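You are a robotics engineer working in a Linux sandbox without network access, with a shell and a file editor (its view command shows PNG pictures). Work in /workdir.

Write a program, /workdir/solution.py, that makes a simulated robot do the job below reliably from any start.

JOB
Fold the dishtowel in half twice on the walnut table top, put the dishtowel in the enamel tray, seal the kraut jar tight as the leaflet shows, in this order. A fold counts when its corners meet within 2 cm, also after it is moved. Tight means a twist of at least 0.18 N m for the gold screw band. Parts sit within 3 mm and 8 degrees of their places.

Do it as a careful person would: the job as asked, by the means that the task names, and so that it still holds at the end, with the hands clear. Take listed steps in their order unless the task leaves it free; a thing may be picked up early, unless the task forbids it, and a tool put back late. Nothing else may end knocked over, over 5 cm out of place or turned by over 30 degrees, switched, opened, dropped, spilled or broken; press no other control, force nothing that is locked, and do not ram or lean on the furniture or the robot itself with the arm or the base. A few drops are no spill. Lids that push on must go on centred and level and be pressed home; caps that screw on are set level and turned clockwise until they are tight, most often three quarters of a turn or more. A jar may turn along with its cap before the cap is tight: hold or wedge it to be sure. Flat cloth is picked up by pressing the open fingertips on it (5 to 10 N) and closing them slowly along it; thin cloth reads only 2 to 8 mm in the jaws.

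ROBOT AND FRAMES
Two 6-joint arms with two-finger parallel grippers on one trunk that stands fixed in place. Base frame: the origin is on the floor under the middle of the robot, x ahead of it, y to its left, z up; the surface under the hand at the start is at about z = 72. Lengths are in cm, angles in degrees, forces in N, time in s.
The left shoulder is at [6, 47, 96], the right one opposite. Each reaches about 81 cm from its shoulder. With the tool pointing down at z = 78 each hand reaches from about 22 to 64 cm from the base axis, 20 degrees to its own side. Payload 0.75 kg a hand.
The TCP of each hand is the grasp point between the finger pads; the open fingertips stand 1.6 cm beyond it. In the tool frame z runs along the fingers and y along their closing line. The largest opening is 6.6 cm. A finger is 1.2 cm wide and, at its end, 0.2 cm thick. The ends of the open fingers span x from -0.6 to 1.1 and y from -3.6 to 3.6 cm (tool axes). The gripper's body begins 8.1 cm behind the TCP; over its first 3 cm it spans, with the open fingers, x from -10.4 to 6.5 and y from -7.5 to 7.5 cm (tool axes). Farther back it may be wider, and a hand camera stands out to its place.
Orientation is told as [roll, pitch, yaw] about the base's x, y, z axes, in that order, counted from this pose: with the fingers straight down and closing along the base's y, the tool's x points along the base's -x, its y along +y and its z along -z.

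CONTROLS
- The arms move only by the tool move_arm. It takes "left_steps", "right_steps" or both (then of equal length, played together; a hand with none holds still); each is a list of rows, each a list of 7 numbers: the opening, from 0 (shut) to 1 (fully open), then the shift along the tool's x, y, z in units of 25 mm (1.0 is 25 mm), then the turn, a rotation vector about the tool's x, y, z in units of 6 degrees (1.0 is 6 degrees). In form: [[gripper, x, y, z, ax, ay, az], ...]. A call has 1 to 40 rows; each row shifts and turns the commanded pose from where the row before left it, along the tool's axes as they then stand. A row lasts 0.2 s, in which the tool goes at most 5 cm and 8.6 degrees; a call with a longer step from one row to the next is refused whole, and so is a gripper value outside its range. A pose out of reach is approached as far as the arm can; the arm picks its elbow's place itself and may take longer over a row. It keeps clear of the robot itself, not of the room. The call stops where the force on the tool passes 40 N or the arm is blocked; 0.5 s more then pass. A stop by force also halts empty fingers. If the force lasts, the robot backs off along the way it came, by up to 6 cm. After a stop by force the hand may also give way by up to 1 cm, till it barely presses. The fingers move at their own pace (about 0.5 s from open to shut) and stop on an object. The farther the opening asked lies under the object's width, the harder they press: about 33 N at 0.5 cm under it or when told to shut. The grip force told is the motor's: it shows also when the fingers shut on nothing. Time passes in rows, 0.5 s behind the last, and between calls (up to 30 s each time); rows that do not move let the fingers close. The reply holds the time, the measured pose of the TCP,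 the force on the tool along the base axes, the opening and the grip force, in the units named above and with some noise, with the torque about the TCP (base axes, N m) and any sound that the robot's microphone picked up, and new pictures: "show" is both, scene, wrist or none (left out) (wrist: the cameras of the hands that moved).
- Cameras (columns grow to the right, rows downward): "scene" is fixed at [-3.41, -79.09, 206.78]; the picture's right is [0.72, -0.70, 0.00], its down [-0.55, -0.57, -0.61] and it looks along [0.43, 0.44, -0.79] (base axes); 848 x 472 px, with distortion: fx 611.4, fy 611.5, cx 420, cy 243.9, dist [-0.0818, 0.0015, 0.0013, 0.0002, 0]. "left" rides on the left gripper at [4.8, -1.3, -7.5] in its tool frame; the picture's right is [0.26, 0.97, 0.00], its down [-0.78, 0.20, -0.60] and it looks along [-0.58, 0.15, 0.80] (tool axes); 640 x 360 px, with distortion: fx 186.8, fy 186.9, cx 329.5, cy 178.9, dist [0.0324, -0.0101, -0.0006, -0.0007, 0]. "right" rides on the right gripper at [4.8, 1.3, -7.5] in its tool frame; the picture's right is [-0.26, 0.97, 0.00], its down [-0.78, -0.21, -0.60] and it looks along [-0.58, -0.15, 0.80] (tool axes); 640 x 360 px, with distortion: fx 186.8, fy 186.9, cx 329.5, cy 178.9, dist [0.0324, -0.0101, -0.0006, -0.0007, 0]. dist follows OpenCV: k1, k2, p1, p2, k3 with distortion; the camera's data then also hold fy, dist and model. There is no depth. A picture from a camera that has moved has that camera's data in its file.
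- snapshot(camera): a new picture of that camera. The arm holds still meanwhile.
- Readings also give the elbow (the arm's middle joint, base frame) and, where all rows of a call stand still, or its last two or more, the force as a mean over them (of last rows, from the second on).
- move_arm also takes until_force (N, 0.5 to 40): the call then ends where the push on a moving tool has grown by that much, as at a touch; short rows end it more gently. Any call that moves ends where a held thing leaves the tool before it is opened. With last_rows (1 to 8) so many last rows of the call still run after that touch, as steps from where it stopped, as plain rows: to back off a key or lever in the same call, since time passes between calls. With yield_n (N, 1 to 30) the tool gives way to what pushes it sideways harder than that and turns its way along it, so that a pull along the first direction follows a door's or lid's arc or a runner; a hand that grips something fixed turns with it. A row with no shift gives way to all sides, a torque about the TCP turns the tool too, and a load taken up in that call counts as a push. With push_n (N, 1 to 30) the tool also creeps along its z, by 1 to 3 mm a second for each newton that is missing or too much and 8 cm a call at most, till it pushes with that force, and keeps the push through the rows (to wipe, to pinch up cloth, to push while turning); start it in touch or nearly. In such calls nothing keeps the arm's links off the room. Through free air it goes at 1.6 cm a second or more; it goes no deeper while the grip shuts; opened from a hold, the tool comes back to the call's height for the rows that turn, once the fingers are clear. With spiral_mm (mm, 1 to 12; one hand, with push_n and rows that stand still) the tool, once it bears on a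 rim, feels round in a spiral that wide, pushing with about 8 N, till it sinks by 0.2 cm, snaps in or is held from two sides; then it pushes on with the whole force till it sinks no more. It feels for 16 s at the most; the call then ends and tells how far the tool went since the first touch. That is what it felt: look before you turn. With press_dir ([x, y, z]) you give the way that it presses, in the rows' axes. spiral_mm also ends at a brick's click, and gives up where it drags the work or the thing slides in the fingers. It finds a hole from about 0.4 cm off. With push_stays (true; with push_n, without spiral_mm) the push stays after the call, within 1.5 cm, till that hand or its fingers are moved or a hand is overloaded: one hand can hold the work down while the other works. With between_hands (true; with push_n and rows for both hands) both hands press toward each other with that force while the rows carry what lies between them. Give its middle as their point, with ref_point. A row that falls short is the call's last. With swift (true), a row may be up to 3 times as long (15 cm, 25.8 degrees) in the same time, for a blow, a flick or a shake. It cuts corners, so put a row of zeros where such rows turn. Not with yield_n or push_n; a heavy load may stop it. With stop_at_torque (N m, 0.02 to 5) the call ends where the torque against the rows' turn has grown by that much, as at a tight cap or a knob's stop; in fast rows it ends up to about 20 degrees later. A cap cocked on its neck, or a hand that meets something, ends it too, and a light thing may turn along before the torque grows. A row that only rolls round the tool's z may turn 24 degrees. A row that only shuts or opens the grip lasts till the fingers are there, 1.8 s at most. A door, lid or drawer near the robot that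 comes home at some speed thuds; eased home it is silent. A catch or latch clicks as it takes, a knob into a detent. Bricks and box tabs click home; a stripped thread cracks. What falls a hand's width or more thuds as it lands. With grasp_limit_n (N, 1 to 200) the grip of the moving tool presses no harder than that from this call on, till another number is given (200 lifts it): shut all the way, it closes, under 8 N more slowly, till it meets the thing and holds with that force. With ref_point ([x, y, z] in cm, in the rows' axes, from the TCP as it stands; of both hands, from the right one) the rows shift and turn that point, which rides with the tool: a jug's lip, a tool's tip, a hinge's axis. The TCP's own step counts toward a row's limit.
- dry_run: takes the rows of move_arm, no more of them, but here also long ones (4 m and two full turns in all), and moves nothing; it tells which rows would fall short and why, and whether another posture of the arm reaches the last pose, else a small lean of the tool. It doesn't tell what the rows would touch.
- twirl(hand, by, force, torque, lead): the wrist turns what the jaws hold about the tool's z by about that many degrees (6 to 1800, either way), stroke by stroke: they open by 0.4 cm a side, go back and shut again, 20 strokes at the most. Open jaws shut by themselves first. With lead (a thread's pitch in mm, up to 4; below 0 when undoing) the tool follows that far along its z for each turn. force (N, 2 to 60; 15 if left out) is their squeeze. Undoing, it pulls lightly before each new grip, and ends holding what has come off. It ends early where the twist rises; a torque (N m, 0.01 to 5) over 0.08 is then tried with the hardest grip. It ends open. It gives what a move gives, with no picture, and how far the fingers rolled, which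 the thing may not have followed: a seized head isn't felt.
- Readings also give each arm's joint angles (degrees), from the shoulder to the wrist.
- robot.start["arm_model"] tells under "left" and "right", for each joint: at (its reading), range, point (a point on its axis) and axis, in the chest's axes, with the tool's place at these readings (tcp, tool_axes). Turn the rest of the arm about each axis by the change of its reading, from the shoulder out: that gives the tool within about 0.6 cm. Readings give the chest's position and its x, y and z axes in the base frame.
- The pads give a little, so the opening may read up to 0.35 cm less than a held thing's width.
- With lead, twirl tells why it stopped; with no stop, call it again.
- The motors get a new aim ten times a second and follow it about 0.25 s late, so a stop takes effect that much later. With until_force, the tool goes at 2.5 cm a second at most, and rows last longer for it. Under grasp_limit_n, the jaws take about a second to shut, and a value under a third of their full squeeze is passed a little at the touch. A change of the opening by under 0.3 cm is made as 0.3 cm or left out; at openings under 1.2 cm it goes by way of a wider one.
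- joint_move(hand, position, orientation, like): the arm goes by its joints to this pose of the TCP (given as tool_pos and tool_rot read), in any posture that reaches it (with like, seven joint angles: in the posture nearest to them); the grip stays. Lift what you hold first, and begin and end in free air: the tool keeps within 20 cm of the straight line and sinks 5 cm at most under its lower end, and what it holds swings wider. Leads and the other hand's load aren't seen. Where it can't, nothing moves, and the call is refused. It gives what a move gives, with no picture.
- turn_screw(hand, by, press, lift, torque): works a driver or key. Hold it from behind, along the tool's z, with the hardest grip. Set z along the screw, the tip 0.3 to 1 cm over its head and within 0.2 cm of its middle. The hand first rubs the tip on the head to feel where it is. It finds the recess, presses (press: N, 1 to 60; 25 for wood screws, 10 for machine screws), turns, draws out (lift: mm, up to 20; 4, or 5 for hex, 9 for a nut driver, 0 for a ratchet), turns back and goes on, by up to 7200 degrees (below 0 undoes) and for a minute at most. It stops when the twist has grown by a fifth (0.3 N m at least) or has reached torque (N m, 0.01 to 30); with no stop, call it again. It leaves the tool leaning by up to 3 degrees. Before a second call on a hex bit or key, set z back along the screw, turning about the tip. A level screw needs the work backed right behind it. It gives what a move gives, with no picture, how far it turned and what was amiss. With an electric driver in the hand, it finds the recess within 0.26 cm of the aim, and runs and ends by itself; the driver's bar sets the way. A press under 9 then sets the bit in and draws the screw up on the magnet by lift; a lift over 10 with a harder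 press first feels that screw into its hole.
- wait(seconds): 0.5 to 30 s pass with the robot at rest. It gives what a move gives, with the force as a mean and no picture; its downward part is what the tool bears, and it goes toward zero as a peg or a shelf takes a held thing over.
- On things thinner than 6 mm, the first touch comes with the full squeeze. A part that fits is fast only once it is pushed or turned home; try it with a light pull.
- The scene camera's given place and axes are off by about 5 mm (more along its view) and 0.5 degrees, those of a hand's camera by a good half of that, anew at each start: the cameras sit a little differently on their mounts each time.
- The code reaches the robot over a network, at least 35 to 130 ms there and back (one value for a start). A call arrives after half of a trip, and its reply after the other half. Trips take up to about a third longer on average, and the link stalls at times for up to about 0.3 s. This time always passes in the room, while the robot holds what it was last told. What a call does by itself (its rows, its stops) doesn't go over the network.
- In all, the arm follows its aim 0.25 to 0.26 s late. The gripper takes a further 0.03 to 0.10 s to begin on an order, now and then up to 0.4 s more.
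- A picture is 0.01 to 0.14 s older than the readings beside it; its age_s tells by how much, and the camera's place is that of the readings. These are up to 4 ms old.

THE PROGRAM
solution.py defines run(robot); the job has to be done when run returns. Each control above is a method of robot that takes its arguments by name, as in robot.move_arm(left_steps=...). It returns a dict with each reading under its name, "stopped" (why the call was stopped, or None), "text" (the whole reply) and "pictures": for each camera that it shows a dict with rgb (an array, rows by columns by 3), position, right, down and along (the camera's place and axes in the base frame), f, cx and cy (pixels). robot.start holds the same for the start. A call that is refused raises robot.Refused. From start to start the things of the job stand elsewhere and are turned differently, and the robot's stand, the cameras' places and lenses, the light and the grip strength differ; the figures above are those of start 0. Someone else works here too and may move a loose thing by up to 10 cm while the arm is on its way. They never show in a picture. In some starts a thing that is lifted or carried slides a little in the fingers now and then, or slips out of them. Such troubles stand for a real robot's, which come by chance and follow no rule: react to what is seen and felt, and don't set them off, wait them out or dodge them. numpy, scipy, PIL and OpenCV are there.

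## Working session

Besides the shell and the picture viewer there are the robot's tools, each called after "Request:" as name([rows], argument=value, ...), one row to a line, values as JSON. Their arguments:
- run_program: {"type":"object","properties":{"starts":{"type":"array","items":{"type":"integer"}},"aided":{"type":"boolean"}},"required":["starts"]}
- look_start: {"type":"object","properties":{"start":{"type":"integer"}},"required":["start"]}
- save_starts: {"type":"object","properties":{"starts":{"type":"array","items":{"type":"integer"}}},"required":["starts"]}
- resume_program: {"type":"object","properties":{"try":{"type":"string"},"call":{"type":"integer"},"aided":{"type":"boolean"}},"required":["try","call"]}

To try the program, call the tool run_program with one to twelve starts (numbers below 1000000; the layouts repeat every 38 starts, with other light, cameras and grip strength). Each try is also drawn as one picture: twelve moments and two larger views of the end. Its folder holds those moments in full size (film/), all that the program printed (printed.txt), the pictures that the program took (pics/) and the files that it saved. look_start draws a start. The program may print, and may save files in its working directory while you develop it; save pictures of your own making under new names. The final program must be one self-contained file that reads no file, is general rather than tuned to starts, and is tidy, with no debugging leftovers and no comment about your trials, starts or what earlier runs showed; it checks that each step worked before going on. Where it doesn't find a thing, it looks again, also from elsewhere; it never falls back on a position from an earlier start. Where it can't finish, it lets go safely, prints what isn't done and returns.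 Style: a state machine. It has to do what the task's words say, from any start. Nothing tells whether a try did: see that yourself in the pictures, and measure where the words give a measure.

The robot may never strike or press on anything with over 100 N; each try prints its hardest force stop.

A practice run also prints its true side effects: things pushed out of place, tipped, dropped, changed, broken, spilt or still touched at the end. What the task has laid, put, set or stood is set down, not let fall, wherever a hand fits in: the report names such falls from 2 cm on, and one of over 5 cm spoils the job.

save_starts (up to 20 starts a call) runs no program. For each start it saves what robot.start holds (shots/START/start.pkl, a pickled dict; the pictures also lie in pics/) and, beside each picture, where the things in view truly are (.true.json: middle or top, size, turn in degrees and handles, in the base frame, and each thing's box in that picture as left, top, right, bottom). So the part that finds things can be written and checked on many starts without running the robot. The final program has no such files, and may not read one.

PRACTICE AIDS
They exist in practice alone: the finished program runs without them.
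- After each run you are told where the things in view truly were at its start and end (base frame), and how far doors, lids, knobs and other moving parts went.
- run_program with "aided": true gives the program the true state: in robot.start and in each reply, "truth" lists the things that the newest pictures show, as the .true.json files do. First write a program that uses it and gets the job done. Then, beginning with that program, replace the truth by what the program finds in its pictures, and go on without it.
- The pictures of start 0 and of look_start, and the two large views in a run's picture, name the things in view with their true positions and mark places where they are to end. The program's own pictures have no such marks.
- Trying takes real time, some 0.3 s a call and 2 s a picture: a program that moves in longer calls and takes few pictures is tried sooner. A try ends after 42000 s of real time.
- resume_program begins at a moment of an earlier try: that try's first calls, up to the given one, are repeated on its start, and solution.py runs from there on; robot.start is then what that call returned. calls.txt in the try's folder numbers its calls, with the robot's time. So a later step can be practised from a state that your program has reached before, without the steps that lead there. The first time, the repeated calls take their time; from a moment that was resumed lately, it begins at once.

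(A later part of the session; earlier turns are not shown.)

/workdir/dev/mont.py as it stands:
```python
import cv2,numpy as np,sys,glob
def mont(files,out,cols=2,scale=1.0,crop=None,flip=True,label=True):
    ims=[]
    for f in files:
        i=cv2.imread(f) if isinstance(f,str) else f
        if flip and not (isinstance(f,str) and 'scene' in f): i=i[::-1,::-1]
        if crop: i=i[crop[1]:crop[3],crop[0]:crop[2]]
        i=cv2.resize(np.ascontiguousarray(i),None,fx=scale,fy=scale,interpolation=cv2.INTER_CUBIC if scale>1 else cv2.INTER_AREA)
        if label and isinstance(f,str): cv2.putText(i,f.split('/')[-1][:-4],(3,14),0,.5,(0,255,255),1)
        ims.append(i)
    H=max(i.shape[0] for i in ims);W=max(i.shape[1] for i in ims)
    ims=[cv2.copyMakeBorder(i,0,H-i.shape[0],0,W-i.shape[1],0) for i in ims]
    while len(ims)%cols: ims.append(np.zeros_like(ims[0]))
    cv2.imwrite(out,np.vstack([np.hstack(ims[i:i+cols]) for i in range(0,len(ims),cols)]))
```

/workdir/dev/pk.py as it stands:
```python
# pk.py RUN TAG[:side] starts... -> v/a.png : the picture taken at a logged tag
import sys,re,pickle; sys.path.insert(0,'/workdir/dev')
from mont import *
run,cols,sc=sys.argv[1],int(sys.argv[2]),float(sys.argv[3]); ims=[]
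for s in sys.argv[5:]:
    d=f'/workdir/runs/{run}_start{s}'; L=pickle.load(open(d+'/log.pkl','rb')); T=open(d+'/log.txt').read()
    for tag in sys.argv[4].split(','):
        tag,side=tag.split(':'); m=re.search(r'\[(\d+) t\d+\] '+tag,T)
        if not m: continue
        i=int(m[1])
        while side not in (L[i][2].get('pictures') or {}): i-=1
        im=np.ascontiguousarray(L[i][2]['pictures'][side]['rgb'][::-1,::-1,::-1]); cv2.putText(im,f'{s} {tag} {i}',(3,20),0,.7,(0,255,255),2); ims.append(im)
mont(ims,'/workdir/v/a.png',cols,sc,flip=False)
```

```bash
cd /workdir; grep -h -e "left corner" -e "] roll" -e landing -e "] strip" -e "] tray" runs/034_start{0,2,3,4,5,6,7,8,11,13,14,44}/log.txt | cut -d']' -f2- | cut -c1-60 | paste - - - - - | sed 's/  */ /g'; python3 dev/pk.py 034 4 0.75 gripped:right,dragged:left,landed:right,packet:right 0 6 3 14
```

```text
 strip [38.5 -6.78 0. ] 90 2.7500000000000036 (np.float64	 roll 40	 left corner err -0.19 0.24 heading 89.4	 landing [ 34.52 -15.04 0. ] 91.43857989236605 35	 tray 136 34 -17 [12]
 strip [35.5 -9.05 0. ] 90 3.3726292321775633 (np.float64	 roll 46	 left corner err -0.22 0.7 heading 88.5	 landing [ 32.48 -11.47 0. ] 89.54195128884939 35	 tray 106 31 -1 [14]
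 strip [34. 4.23 0. ] 90 3.0255044614815008 (np.float64	 roll 37	 left corner err 0.42 0.24 heading 88.9	 landing [31.81 -3.5 0. ] 90.84740037456491 20	 tray 84 33 0 [14]
 strip [37. -1.77 0. ] 98 3.430621967283475 (np.float64(	 roll 30	 left corner err 0.41 0.41 heading 97.7	 landing [37.7 -8.16 0. ] 95.1245522406867 32	 tray 90 33 1 [14]
 strip [34. -0.88 0. ] 90 2.6962696226880047 (np.float64	 roll 46	 left corner err 0.2 0.77 heading 89.2	 landing [36.38 -8.48 0. ] 84.96244292689762 32	 tray 86 31 1 [14]
 strip [35.5 -5.62 0. ] 90 4.359155977095812 (np.float64(	 roll 46	 left corner err -0.17 0.29 heading 89.9	 landing [ 31.75 -13.53 0. ] 90.96683997582353 35	 tray 100 31 8 [14]
 strip [32.5 -3.48 0. ] 90 1.7500000000000036 (np.float64	 roll 46	 left corner err 1.16 0.05 heading 87.6	 landing [ 30.67 -10.69 0. ] 90.15761063963056 35	 tray 134 31 -40 [14]
 strip [ 34. -10.67 0. ] 90 3.1730924683474333 (np.floa	 roll 46	 left corner err 13.0 23.6 heading 90	 landing [ 28.21 -15.64 0. ] 95.09804905796938 35	 tray 96 33 8 [14]
 strip [35.5 -8.78 0. ] 90 3.0913526498881474 (np.float64	 roll 40	 left corner err 0.05 0.28 heading 89.5	 landing [ 35.06 -10.9 0. ] 87.43288279891901 35	 tray 116 31 -2 [14]
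 strip [34. -5.78 0. ] 98 2.6704221820583 (np.float64(1.	 roll 44	 left corner err 0.0 0.2 heading 98.5	 landing [36.2 -6.23 0. ] 93.27429521080147 35	 tray 80 32 3 [14]
 strip [34. -4.2 0. ] 90 3.2090519754228026 (np.float64(8.	 roll 36	 left corner err 0.18 0.69 heading 84.5	 landing [ 28.87 -12.08 0. ] 91.6987483565945 35	 tray 134 32 -30 [14]
 strip [35.5 -5.58 0. ] 90 4.409041614911892 (np.float64(	 roll 46	 left corner err -0.12 0.4 heading 89.5	 landing [ 35.55 -10.22 0. ] 86.41775491637227 35	 tray 100 33 -1 [14]
```

View /workdir/v/a.png

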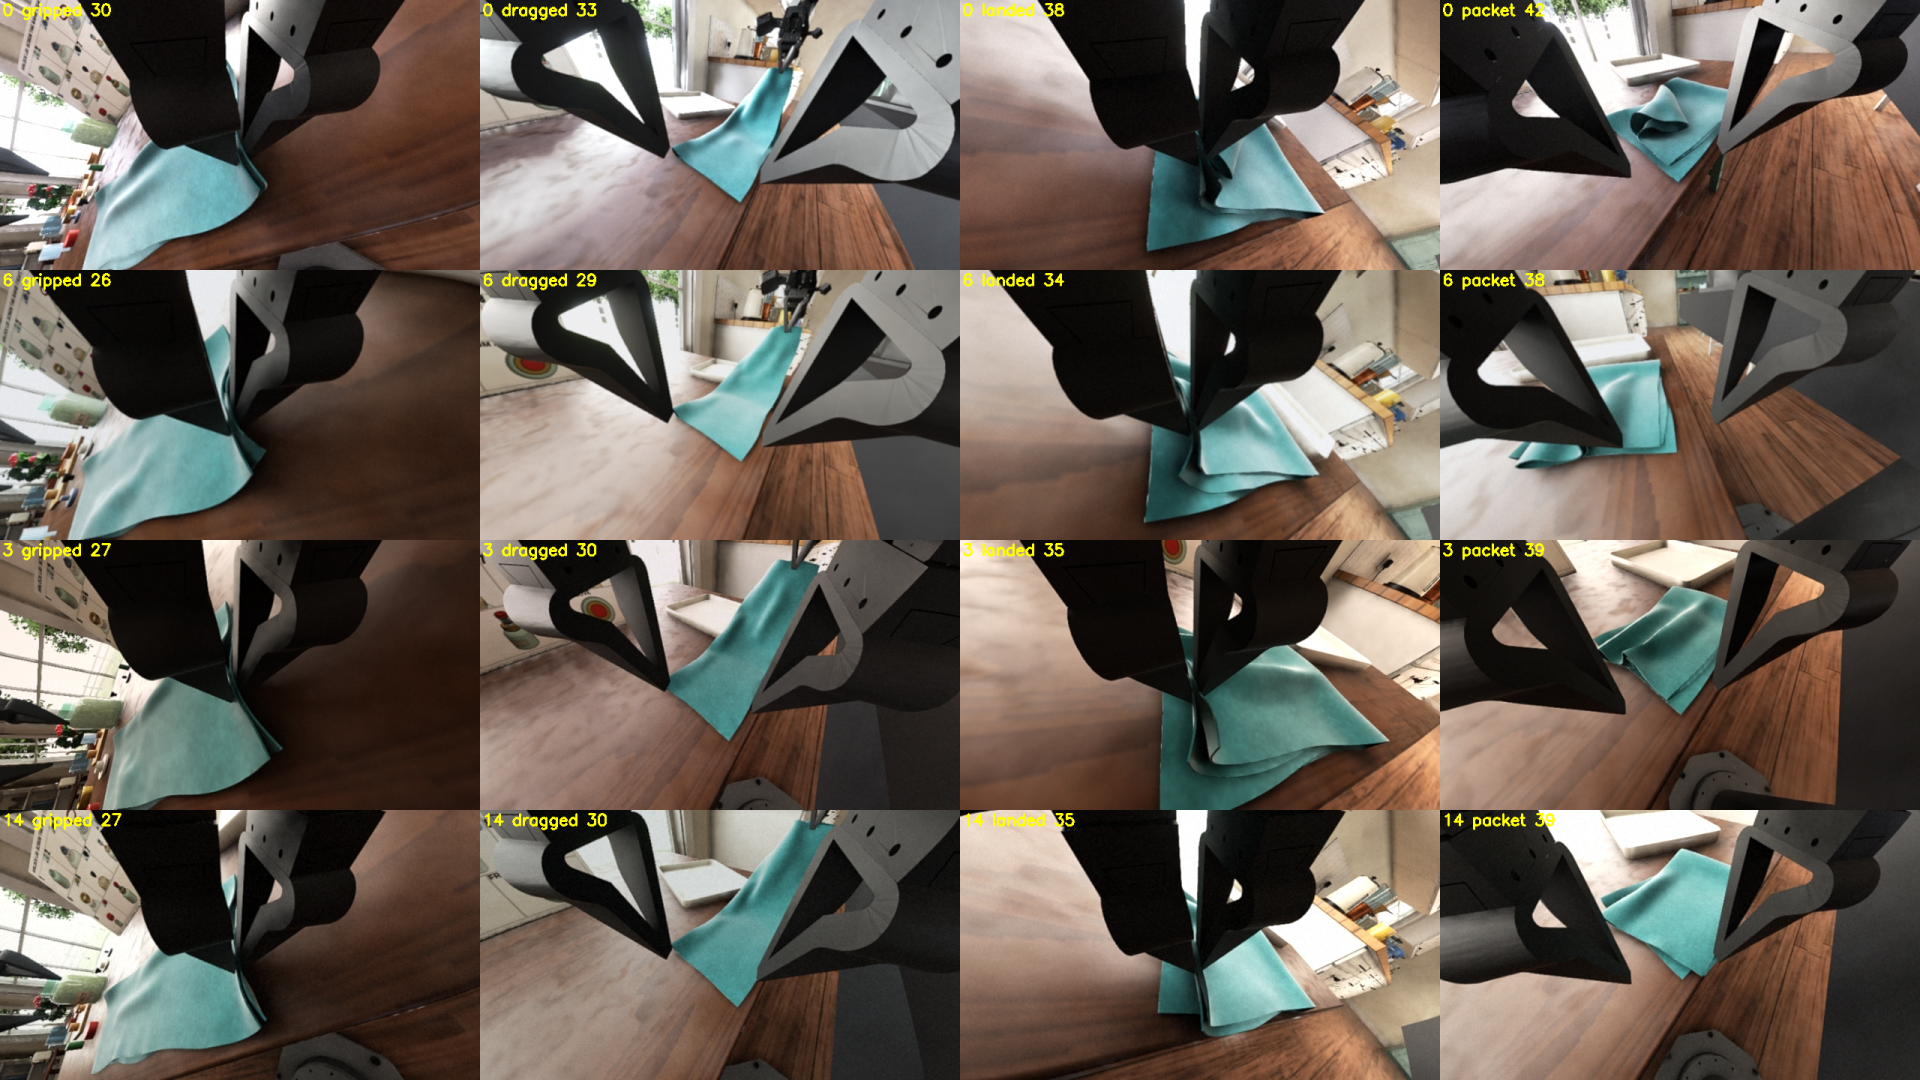

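```bash
cd /workdir; ls; wc -l src/*.py dev/*.py; cat src/h_towel.py
```

```text
dev
mk.sh
ov.py
ov.txt
ov2.py
pics
runs
shots
solution.py
src
start0
v
   312 src/a_base.py
   270 src/b_view.py
   110 src/c_rig.py
   212 src/d_body.py
   140 src/e_scene.py
   260 src/f_hand.py
   263 src/g_seal.py
   444 src/h_towel.py
    18 dev/a3.py
    72 dev/cl.py
   137 dev/cl2.py
    75 dev/cl3.py
    55 dev/cl4.py
    59 dev/cl5.py
    78 dev/cl6.py
   104 dev/cl7.py
    13 dev/cm.py
    12 dev/col.py
     9 dev/cw.py
    43 dev/data.py
    16 dev/e1.py
    26 dev/e2.py
    30 dev/e3.py
    28 dev/e4.py
    40 dev/e5.py
    16 dev/e6.py
    15 dev/fing.py
    26 dev/fr.py
    16 dev/fr2.py
    10 dev/fr3.py
    89 dev/geo.py
    57 dev/harness.py
    15 dev/j1.py
    10 dev/j2.py
     8 dev/k2.py
    22 dev/kin.py
    21 dev/kv.py
    14 dev/lay.py
    17 dev/loc0.py
     5 dev/m1.py
    78 dev/mock.py
    36 dev/mockc.py
    35 dev/mockd.py
    17 dev/mockt.py
    14 dev/mont.py
   515 dev/old_h_towel_032.py
    17 dev/ortho.py
    11 dev/ortho2.py
    11 dev/ovl.py
    13 dev/pk.py
    17 dev/pl.py
     6 dev/recal.py
    29 dev/reg.py
    16 dev/roll.py
    79 dev/sfm.py
     4 dev/src.py
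     9 dev/t.py
    36 dev/t1.py
    14 dev/tcal.py
    18 dev/tcal2.py
    10 dev/tl.py
    48 dev/vis0.py
    11 dev/x1.py
    10 dev/x10.py
    11 dev/x11.py
    11 dev/x12.py
    19 dev/x13.py
    16 dev/x2.py
    21 dev/x3.py
    19 dev/x4.py
    24 dev/x5.py
    29 dev/x6.py
    19 dev/x7.py
     9 dev/x8.py
    10 dev/x9.py
    71 dev/xlib.py
    15 dev/y1.py
    35 dev/z1.py
  4530 total


# ---------------------------------------------------------------- the towel

LENGTH, WIDTH = 40.2, 29.8      # of the open towel
BREADTH = 14.5                  # of the strip that the first fold makes
PINCH = 5.0                     # from the ends of the first crease to the hands that hold it
DEPTH = 2.4                     # how far a finger reaches under an edge
INSET = 7.0                     # from the corners to where the strip's end is held
TRAIL = 33.5                    # from the hand that drags the strip to its other end
SLIDE_ROLL, LAND_ROLL, PITCH, POWER, SCOOP_ROLL, SCOOP_DEPTH, LONGER, HIGH = 40, 35, 0, 1.2, 32, 2.6, 0.4, 6
PATH = 0
PATHS = [([(1.8, 0, 5)], [(1.8, 0, 35), (1.8, 0.3, 55), (1.8, 0.9, 72), (1.8, 2.3, 85)]),
         ([(2.2, 1.2, 5)], [(2, 1.6, 30), (1.8, 2.2, 55), (1.8, 3, 75), (1.8, 4, 87)]),
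         ([(8, 1, 0), (2.4, 2.6, 5)], [(2.2, 2.9, 30), (2, 3.3, 55), (1.8, 4, 75), (1.8, 4.8, 87)]),
         ([(9, 1, 0), (4, 2.2, 0), (8, 3.2, 0), (3.2, 4.2, 5)], [(3, 4.4, 40), (2.2, 4.8, 70), (1.8, 5.2, 87)]),
         ([(1.2, 1.2, 10)], [(1.2, 1.6, 30), (1.2, 2.2, 55), (1.3, 3, 75), (1.4, 4, 87)])]


def level(v):
    return np.asarray(v, float) * (1, 1, 0)


def above(point, height):
    return at_height(point, TABLE + height)


def tip_way(point, heading, roll=0.0, tilt=0.0, opening=0.0):
    """The pose, and the opening, at which the lower fingertip is at a point."""
    axes = tool_axes(heading, 0, roll) @ turn(-Y * tilt)
    tip = axes @ (0, -np.sign(roll) * opening / 2, FINGER) - UP * max(0.6 * axes[2, 0], -1.1 * axes[2, 0])
    return point - tip, axes, opening


def eased(arm, way):
    """A pose turned about its fingertips as little as brings it within reach."""
    tip = way[0] + FINGER * way[1][:, 2]
    for lean in range(0, 31, 3):
        axes = turn(np.cross(unit(level(tip - arm.shoulder)), UP) * lean) @ way[1]
        if arm.stretch(tip - FINGER * axes[:, 2], axes) > 3.2:
            break
    return tip - FINGER * axes[:, 2], axes, *way[2:]


def pressing(way, force):
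    return *way, -UP * force


def towel_edge(views, start, end, reach=3.0, height=0.2):
    """Point and direction of the towel's outline near a stretch that has the towel on its left."""
    steps = np.arange(-reach - 0.6, reach + 0.6, 0.1)
    points = np.linspace(above(start, height), above(end, height), 24)[:, None] + steps[:, None] * unit(np.cross(end - start, UP))
    towel, seen = from_above(views, points, "towel")
    signs = (2 * towel - 1) * (seen > 0.02)
    last = np.clip(np.cumsum(signs, 1).argmax(1), 5, len(steps) - 7)
    around = np.take_along_axis(signs, last[:, None] + np.arange(-5, 7), 1)
    points = points[np.arange(len(points)), last][(around[:, :6].mean(1) > 0.4) & (around[:, 6:].mean(1) < -0.4)]
    if len(points) < 6:
        raise Trouble("an edge of the towel is not where it should be")
    a, b = points[np.array(np.triu_indices(len(points), 3))]
    misses = np.abs(np.sum((points - a[:, None]) * unit(np.cross(b - a, UP))[:, None], -1))
    points = points[misses[np.minimum(misses, 0.4).sum(1).argmin()] < 0.4]
    along = np.linalg.svd(points - points.mean(0))[2][0]
    return level(points.mean(0)), unit(level(along)) * np.sign(along @ (end - start))


def crossing(first, second):
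    return first[0] + first[1] * np.cross(second[0] - first[0], second[1])[2] / np.cross(first[1], second[1])[2]


class Patch:
    """A rectangle on the table. Its length runs along its heading; the towel's open edge is on its left."""

    def __init__(self, middle, heading, length, breadth):
        self.middle, self.heading, self.length, self.breadth = level(middle), heading, length, breadth
        self.along, self.across = toward(heading), toward(heading + 90)

    def at(self, along, across=0.0):
        return self.middle + along * self.along + across * self.across

    def corners(self):
        return [self.at(a * self.length / 2, b * self.breadth / 2) for a, b in ((-1, -1), (1, -1), (1, 1), (-1, 1))]

    def points(self):
        spread = grid((-0.5, -0.5), (0.51, 0.51), 1 / 12, 0).reshape(-1, 3) * (self.length, self.breadth, 0)
        return above(self.middle, 0.7) + spread @ turn(UP * self.heading).T

    def fitted(self, views, reach=3.0, heights=(0.2,) * 4):
        """The rectangle nearest to the towel's outline."""
        corners = self.corners()
        edges = [towel_edge(views, 0.92 * a + 0.08 * b, 0.08 * a + 0.92 * b, reach, height)
                 for a, b, height in zip(corners, np.roll(corners, -1, 0), heights)]
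        a, b, c, d = (crossing(edges[k - 1], edges[k]) for k in range(4))
        along = unit(b - a + c - d)
        return Patch((a + b + c + d) / 4, bearing(along), norm(b - a + c - d) / 2, np.cross(along, d - a + c - b)[2] / 2)


class Folder:
    """Folds the towel twice and lays it in the tray.

    Both hands pinch up the towel's middle line and lay the doubled sheet down as a strip. The right
    hand slides a finger round to the strip's end and turns that end over onto the other. It then
    takes the second crease, so that the packet hangs, and lays it in the tray.
    """

    def __init__(self, handler):
        self.handler, self.rig, self.scene = handler, handler.rig, handler.scene
        self.left, self.right = self.rig.arms
        self.patch = None       # the towel, strip or packet, as it lies

    def clearance(self, patch, overhang=1.5):
        """How far a patch is from the nearest thing, or from hanging over the table's edge."""
        points = patch.points()
        self.scene.forget_hand()
        return min(self.scene.gaps(points).min(), points[:, 0].min() - self.scene.near_edge + overhang)

    def fits(self, arm, way):
        return arm.stretch(*way[:2]) > 3 and self.scene.room(way[:2], way[2]) >= 0 and arm.reaches(*way[:2])

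    def rolled_way(self, point, heading, roll, tilt=0.0, opening=0.0):
        """As tip_way for the right hand, with as much of the roll as its reach and the tray allow."""
        tray, ways = self.scene.boxes["tray"], [tip_way(point, heading, roll * share, tilt, opening) for share in np.linspace(1, 0.05, 20)]
        body = hand_points(round(opening, 1))[0]
        return next((way for way in ways if self.right.stretch(*way[:2]) > 3.3 and tray.distance(body[body[:, 2] < -1] @ way[1].T + way[0]).min() > 0.4),
                    None) or eased(self.right, ways[-1])

    def park(self, arm):
        side = np.sign(arm.shoulder[1])
        self.handler.travel(arm, (np.array([33, 30 * side, 95.0]), tool_axes(-45 * side, 10)), JAWS)

    def look_down(self, arm, spot, distance=24, steep=10, heading=None):
        return self.handler.look_at(arm, above(spot, 0), distance, steep, bearing(spot - arm.shoulder) if heading is None else heading)

    def upright_way(self, arm, point, heading, opening, ways=()):
        """The pose with both fingertips at a point that is tipped no more than reach and room ask."""
        for tilt in (*range(0, 44, 3), -4, -8):
            way = tip_way(above(point, 0.3), heading, 0, tilt, opening)
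            if arm.stretch(*way[:2]) > 3.6 and self.fits(arm, way):
                return tilt
        return None

    def find(self, views):
        middle, axes, contrast = find_rectangle(views, "towel", (WIDTH, LENGTH), TABLE, ((14, -50), (82, 45)))
        if contrast < 0.5:
            raise Trouble("the towel is not to be seen lying open")
        self.patch = Patch(middle, bearing(axes[:, 1]), LENGTH, WIDTH).fitted(views)

    # The first fold

    def holds(self, patch, offset=0.0):
        """For each hand its point on a line along the patch, and its heading."""
        return {arm: (patch.at(side * (LENGTH / 2 - PINCH), offset), patch.heading - 90 - 90 * side)
                for arm, side in ((self.left, 1), (self.right, -1))}

    def tilts(self, patch, offset=0.0, opening=6.0):
        """How each hand has to be tipped to stand on a line along the patch; or None."""
        self.scene.forget_hand()
        tilts = {arm: self.upright_way(arm, *hold, opening) for arm, hold in self.holds(patch, offset).items()}
        return None if None in tilts.values() else tilts

    def draw_near(self):
        """Pull the towel by its near edge to where both hands can stand upright on its middle line."""
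        rig, start, edge, options = self.rig, self.patch, WIDTH / 2 - 4, []
        for back, aside in itertools.product(range(0, 15, 2), range(-6, 7, 2)):
            goal = Patch(start.middle + (-back, aside, 0), start.heading, LENGTH, WIDTH)
            way = Patch((start.middle + goal.middle) / 2, start.heading, LENGTH, WIDTH)
            if abs(aside) <= back and (not back or (self.clearance(goal, 3) > 0.3 and self.clearance(way, 3) > 0)):
                if (tilts := self.tilts(goal)) and (not back or (self.tilts(start, edge, 3) and self.tilts(goal, edge, 3))):
                    options.append((max(map(abs, tilts.values())) + 3 * bool(back) + 0.2 * (back + abs(aside)), goal))
        if not options:
            raise Trouble("there is no room to pinch the towel")
        goal = min(options, key=lambda option: option[0])[1]
        log('draw', goal.middle - start.middle, list(self.tilts(goal).values())) #DEV
        if norm(goal.middle - start.middle) > 1:
            first, last = ({arm: [eased(arm, tip_way(above(point, height), heading, 0, self.tilts(patch, edge, 3)[arm], 3)) for height in (7, 0.3)]
                            for arm, (point, heading) in self.holds(patch, edge).items()} for patch in (start, goal))
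            for arm in rig.arms:
                self.handler.travel(arm, first[arm][0][:2], 3)
            rig.move({arm: [first[arm][1], pressing(first[arm][1], 6), pressing(last[arm][1], 6), last[arm][1], last[arm][0]] for arm in rig.arms},
                     speed=6, free=False)
            self.patch = goal

    def pinch(self):
        """Pinch up the towel's middle line near both its ends."""
        rig, self.tipped = self.rig, self.tilts(self.patch)

        def way(arm, height, opening=6.0):
            point, heading = self.holds(self.patch)[arm]
            return eased(arm, tip_way(above(point, height), heading, 0, self.tipped[arm], opening))

        for arm in rig.arms:
            self.handler.travel(arm, way(arm, 14)[:2], 6.0)
        self.patch = self.patch.fitted([rig.look(arm) for arm in rig.arms])
        self.tipped = self.tilts(self.patch) or self.tipped
        note(self, 'flat') #DEV
        rig.move({arm: [way(arm, 6), way(arm, 3)] for arm in rig.arms}, still=1)
        rig.settle(rig.arms, 0.2, 2)
        empty = rig.arms
        for force in (13, 18, 22):
            rig.move({arm: [way(arm, 0.2), pressing(way(arm, 0.2), force)] for arm in empty}, speed=5, free=False, still=1, may_stop=True)
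            rig.grip(empty, 4.5, 3, 1.5, 0, 0, grasp_limit_n=200)
            if rig.stopped:
                rig.grip(empty, 0, 0)
            rig.move({arm: [way(arm, 0.2, 0), way(arm, 1.4, 0)] for arm in empty}, speed=6, free=False, still=1, may_stop=True)
            empty = [arm for arm in rig.arms if arm.width < 0.1]
            if not empty:
                return
            rig.grip(empty, 6.0, 6.0)
        raise Trouble("the towel does not come up in the fingers")

    def end_way(self, strip, inset, opening, tilt=0.0):
        """The right hand with a finger under the strip's right end, this far from the corners."""
        point = strip.at(1.8 - LENGTH / 2, BREADTH / 2 - inset)
        return tip_way(above(point, 0.4), strip.heading - 90, 33, tilt, opening)

    def landing_way(self, end, heading, roll):
        return tip_way(above(end - DEPTH * toward(heading), 1.0), heading - 90, -roll, PITCH)

    def landing_roll(self, end, heading):
        """How far the right hand can roll over where it lays one end of the strip on the other."""
        return next((roll for roll in range(LAND_ROLL, 0, -3) if self.right.stretch(*self.landing_way(end, heading, roll)[:2]) > 3.5), -20)

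    def second_place(self, strip):
        """Cost and place for the strip's left end during the second fold: near the right hand, off the tray."""
        options = []
        for drag in range(2, 26, 2):
            end = strip.at(LENGTH / 2 - drag)
            gap = self.scene.boxes["tray"].distance(Patch(end - 20 * strip.along, strip.heading, 1, BREADTH).points()).min()
            if gap < 1:
                break
            options.append((LAND_ROLL - self.landing_roll(end, strip.heading) + 6 * (gap < 6) + 0.1 * drag, end))
        return min(options, key=lambda option: option[0], default=(99, None))

    def strip_place(self):
        """Where the first fold is best laid."""
        options = []
        for x, y, heading in itertools.product(np.arange(31, 50, 1.5), np.arange(-7, 7.1, 1), (82, 90, 98)):
            strip = Patch((x, self.patch.middle[1] + y, 0), heading, LENGTH + 1.4, BREADTH + 1)
            if (gap := self.clearance(strip)) > 0.4:
                cost = 8 * max(2.5 - gap, 0) + 0.4 * abs(x - 35.5) + 0.5 * abs(y) + 0.2 * abs(heading - 90)
                options.append((cost + self.second_place(strip)[0], strip))
        for _, strip in sorted(options, key=lambda option: option[0]):
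            if all(self.fits(self.right, self.end_way(strip, *step)) for step in ((INSET, 0), (INSET, JAWS), (BREADTH - 5, JAWS))):
                return strip
        return None

    def crease_ways(self, middle, heading, height, roll=0.0):
        """For both hands the pose that holds the first crease over a line."""
        line = Patch(middle, heading, 0, 0)
        return {arm: eased(arm, tip_way(above(point + 0.35 * unit(point - line.middle), height), facing,
                                        roll * np.sign(arm.shoulder[1]), self.tipped[arm]))
                for arm, (point, facing) in self.holds(line).items()}

    def move_both(self, stages, **options):
        self.rig.move({arm: [stage[arm] for stage in stages] for arm in self.rig.arms}, free=False, **options)

    def lay_strip(self, strip):
        """Lift the pinched line till the sheet hangs doubled, and lay the sheet down away from the robot."""
        start, hang = self.patch, WIDTH / 2 - 2
        self.patch = strip = Patch(strip.middle, strip.heading, LENGTH, BREADTH)
        first = strip.at(0, BREADTH / 2 + 3.6)
        self.move_both([self.crease_ways(start.middle, start.heading, height) for height in (4, hang / 2, hang + 2)], speed=9)
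        self.move_both([self.crease_ways(start.middle + (first - start.middle) * share, start.heading + (strip.heading - start.heading) * share,
                                         hang + 4 - 2 * (share == 1), -10 * share) for share in (0.2, 0.7, 1)], speed=10, still=3)
        self.move_both([self.laying_ways(*step) for step in
                        ((-3.6, hang + 1.2, -10), (-0.6, hang - 1.8, -10), (3.4, hang - 4.5), (11.3, 3), (13.3, 0.8))], speed=8)

    def laying_ways(self, inset, height, roll=0.0):
        return self.crease_ways(self.patch.at(0, BREADTH / 2 - inset), self.patch.heading, height, roll)

    def fold_once(self):
        self.draw_near()
        strip = self.strip_place()
        if not strip:
            raise Trouble("there is no room to lay the first fold")
        log('strip', strip.middle, strip.heading, self.clearance(strip), self.second_place(strip)) #DEV
        self.pinch()
        self.lay_strip(strip)
        note(self, 'laid') #DEV

    # The second fold

    def take_end(self):
        """Work the finger that is under the crease round to the strip's end, and grip there."""
        rig, left, right, strip = self.rig, self.left, self.right, self.patch

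        def way(inset, depth, swung, opening=JAWS):
            point = strip.at(depth - LENGTH / 2, BREADTH / 2 - inset)
            return self.rolled_way(above(point, 0.4), strip.heading - swung, SLIDE_ROLL, 0, opening)

        rig.move({right: [way(13.3, PINCH - 0.35, 0, 0)]}, speed=8, free=False)
        rig.move({right: [way(13.3, PINCH - 0.35, 0)]}, speed=6, free=False, still=2, may_stop=True)
        log('roll', round(angle(right.goal[1][:, 2], -UP))) #DEV
        first, second = PATHS[PATH]
        rig.move({right: [way(13.3 - on, depth, swung) for depth, on, swung in first]}, speed=5, free=False)
        note(self, 'before', [rig.look(right)]) #DEV
        rig.move({right: [way(13.3 - on, depth, swung) for depth, on, swung in second]}, speed=7, free=False)
        note(self, 'spun', [rig.look(right)]) #DEV
        rig.move({right: [way(INSET + 1, second[-1][0], 90), way(INSET, DEPTH, 90)]}, speed=5, free=False)
        note(self, 'slid', [rig.look(right)]) #DEV
        rig.move({right: [way(INSET, DEPTH, 90, JAWS * share) for share in (0.66, 0.33, 0)]},
                 speed=3, free=False, still=3, may_stop=True)
        if rig.stopped:
            rig.grip([right], 0, 0)
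        rig.grip([left], 1.5, 3)
        rig.move({left: [raised(left.goal, 1.5), eased(left, raised(left.goal, 4)), eased(left, (*raised(left.goal, 8), JAWS))]}, speed=10)
        note(self, 'gripped', rig.look(right)) #DEV
        if right.width < 0.15:
            raise Trouble("the strip's end is not in the fingers")

    def left_end(self, views, guess):
        """The corner at the strip's left end, and the strip's heading."""
        corner = guess.at(0, BREADTH / 2)
        side = towel_edge(views, corner - 1.5 * guess.along, corner - 13 * guess.along, 4)
        return crossing(side, towel_edge(views, corner - 12 * guess.across, corner - 1.5 * guess.across, 5)), bearing(-side[1])

    def turn_over(self):
        """Drag the strip toward the right hand, then lay the held end on the other."""
        rig, arm, strip = self.rig, self.right, self.patch
        start, end = level(arm.goal[0] + FINGER * arm.goal[1][:, 2]), self.second_place(strip)[1]
        far = start + strip.along * ((end - start) @ strip.along - TRAIL)
        self.park(self.left)
        rig.move({arm: [tip_way(above(point, height), strip.heading - 90, roll, PITCH) for point, height, roll
                        in ((start + 2 * strip.along, 6, 30), ((start + far) / 2 + 2 * strip.along, 12, 28), (far, 15, 25))]},
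                 speed=10, free=False)
        views = [self.look_down(self.left, end - 2 * strip.along + 3 * strip.across, 22, 30, -70)]
        note(self, 'dragged', views) #DEV
        corner, heading = self.left_end(views, Patch(end, strip.heading, 0, 0))
        corner = true_left(self, corner, heading) #DEV
        self.park(self.left)
        target = corner - (0.65 - LONGER) * toward(heading) - (INSET + 0.4) * toward(heading + 90)
        heading = bearing(target - far)
        along, flap = toward(heading), LENGTH / 2 - DEPTH - 1
        target -= DEPTH * along
        log('landing', target, heading, self.landing_roll(target + DEPTH * along, heading)) #DEV

        def way(share):
            point = above(target - along * flap * (1 - share), 1.0 + (flap - 0.6) * (1 - share ** POWER) ** (1 / POWER))
            return self.rolled_way(point, heading - 90, -min(LAND_ROLL, 75 * share), PITCH)

        rig.move({arm: [tip_way(above(target - along * (flap + 7), flap + 0.8), heading - 90, 15, PITCH)] + [way(share) for share in (0, 0.15, 0.3, 0.45)]},
                 speed=9, free=False)
        note(self, 'falling', rig.look(arm)) #DEV
        rig.move({arm: [way(share) for share in (0.6, 0.75, 0.87, 0.95, 1)]}, speed=7, free=False, still=1)
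        note(self, 'landed', rig.look(arm)) #DEV
        rig.move({arm: [self.rolled_way(above(target + along * out, height), heading - 90, -LAND_ROLL * share, PITCH, opening)
                        for out, height, share, opening in ((0, 1, 1, 1.2), (0, 1, 1, 2.5), (DEPTH + 0.7, 1.2, 1, 2.5), (DEPTH + 1, 7, 0.5, JAWS))]},
                 speed=5, free=False)
        self.patch = Patch(corner - 10 * along - toward(heading + 90) * BREADTH / 2, heading, 20, BREADTH)

    def inspect_packet(self, floor=0.0):
        packet = self.patch
        views = [self.look_down(self.right, packet.at(-3, 2), 22)]
        corner = packet.at(packet.length / 2, BREADTH / 2)
        views += [self.look_down(self.right, corner, 14, 35, packet.heading - spin) for spin in (90, 130)]
        note(self, 'packet', views) #DEV
        self.patch = packet.fitted(views, 3, np.add((1, 0.3, 0.3, 1.2), floor))
        note(self, 'fitted') #DEV

    def fold_again(self):
        self.take_end()
        self.turn_over()
        self.inspect_packet()

    # Into the tray

    def scoop_way(self, packet, depth, height=0.3, opening=6.0):
        """The right hand with a finger this far under the second crease."""
        return tip_way(above(packet.at(depth - packet.length / 2), height), packet.heading - 90, SCOOP_ROLL, 0, opening)

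    def shove_tilt(self, packet):
        return self.upright_way(self.right, packet.at(-2), packet.heading - 90, 5.0)

    def tray_way(self, laid, along, height, roll, opening=0.0, skew=0.0):
        """The right hand on the line of the packet's place in the tray, counted from where it lays the crease."""
        point = laid.at(SCOOP_DEPTH - laid.length / 2 + along)
        return self.rolled_way(above(point, height), laid.heading + skew - 90, roll, 0, opening)

    def plan_entry(self):
        """A place beside the tray from which the packet can be drawn in, and its place in the tray."""
        tray, packet, options = self.scene.boxes["tray"], self.patch, []
        side, trail = bearing(tray.axes[:, 1] * np.sign(tray.axes[1, 1])), packet.length / 2 - SCOOP_DEPTH
        self.scene.forget_hand()
        for (swung, aside), skew in itertools.product(((0, 0), (0, 2), (0, 3.5), (0, 5), (70, 0), (80, 0), (90, 0)), (0, 10, 20, 30, 40)):
            laid = Patch(tray.middle + aside * toward(side + 90), side + swung, packet.length, BREADTH)
            heading = laid.heading + skew * np.sign(90 - laid.heading)
            for away in range(26, 38):
                stage = Patch(laid.at(away - trail) + trail * toward(heading), heading, packet.length, packet.breadth)
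                if (gap := self.clearance(stage, 2)) > 0.5 and self.scene.room(self.scoop_way(stage, -2.8)[:2], 6.0) >= 0:
                    cost = norm(stage.middle - packet.middle) + 0.2 * abs(heading - packet.heading) + 0.6 * skew
                    options.append((cost + 3 * max(3 - gap, 0) + (aside - 2) ** 2 / 2, stage, laid))
                    break
        for _, stage, laid in sorted(options, key=lambda option: option[0]):
            if self.fits(self.right, self.scoop_way(stage, SCOOP_DEPTH)) and (self.shove_tilt(stage) or 0) < 30 and self.shove_tilt(stage) is not None:
                return stage, laid
        raise Trouble("there is no room for the packet beside the tray")

    def shove(self, goal):
        """Press on the packet and slide it to another place."""
        rig, arm, packet = self.rig, self.right, self.patch
        tilt = max(self.shove_tilt(patch) or 0 for patch in (packet, goal))
        first, last = ([eased(arm, tip_way(above(patch.at(-2), height), patch.heading - 90, 0, tilt, 5.0)) for height in (7, 0.5)]
                       for patch in (packet, goal))
        log('shove', (goal.middle - packet.middle)[:2].round(), round(goal.heading - packet.heading), tilt) #DEV
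        self.handler.travel(arm, first[0][:2], 5.0)
        rig.move({arm: [first[1], pressing(first[1], 7), pressing(last[1], 7), last[1], last[0]]}, speed=6, free=False)
        self.patch = goal
        self.inspect_packet()

    def scoop(self):
        rig, arm, packet = self.rig, self.right, self.patch
        self.handler.travel(arm, self.scoop_way(packet, -1.8, 3)[:2], 6.0)
        rig.move({arm: [self.scoop_way(packet, -1.8)]}, speed=4, still=1)
        rig.settle([arm], 0.1, 3)
        rig.move({arm: [self.scoop_way(packet, SCOOP_DEPTH)]}, speed=4, free=False, still=1, may_stop=True)
        note(self, 'scooped', rig.look(arm)) #DEV
        rig.move({arm: [self.scoop_way(packet, SCOOP_DEPTH, 0.4, opening) for opening in (4.8, 3.6, 2.4, 1.2, 0)]},
                 speed=2, free=False, still=3, may_stop=True)
        if rig.stopped:
            rig.grip([arm], 0, 0)
        note(self, 'taken', rig.look(arm)) #DEV

    def drag_in(self, laid):
        """Draw the packet by its crease over the tray's rim, and let go."""
        rig, arm, packet = self.rig, self.right, self.patch
        away, skew = (packet.at(-packet.length / 2) - laid.at(-laid.length / 2)) @ laid.along, packet.heading - laid.heading
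        log('tray', round(laid.heading), round(away), round(skew), [round(angle(self.tray_way(laid, 0, 1.6, 14)[1][:, 2], -UP))]) #DEV
        rig.move({arm: [self.scoop_way(packet, SCOOP_DEPTH, 3, 0)]
                  + [self.tray_way(laid, along, HIGH, 35, 0, skew * np.exp((along - away) / 10)) for along in np.linspace(away - 2, 8.4, 4)]},
                 speed=6, free=False)
        note(self, 'hanging', rig.look(arm)) #DEV
        rig.move({arm: [self.tray_way(laid, *step) for step in ((0, 4.5, 30), (-0.5, 3, 22), (-0.5, 1.6, 14))]}, speed=6, free=False, still=1)
        note(self, 'down', rig.look(arm)) #DEV
        rig.move({arm: [self.tray_way(laid, *step) for step in
                        ((-0.5, 1.6, 14, 1.5), (-0.5, 1.6, 14, 3.5), (-1.8, 3.3, 25, 3.5), (-3.5, 5, 25, 3.5), (-3.5, 9, 10, JAWS))]},
                 speed=6, free=False)
        self.patch = laid

    def carry(self):
        stage, laid = self.plan_entry()
        self.shove(stage)
        self.scoop()
        self.drag_in(laid)
        self.inspect_packet(0.4)
```

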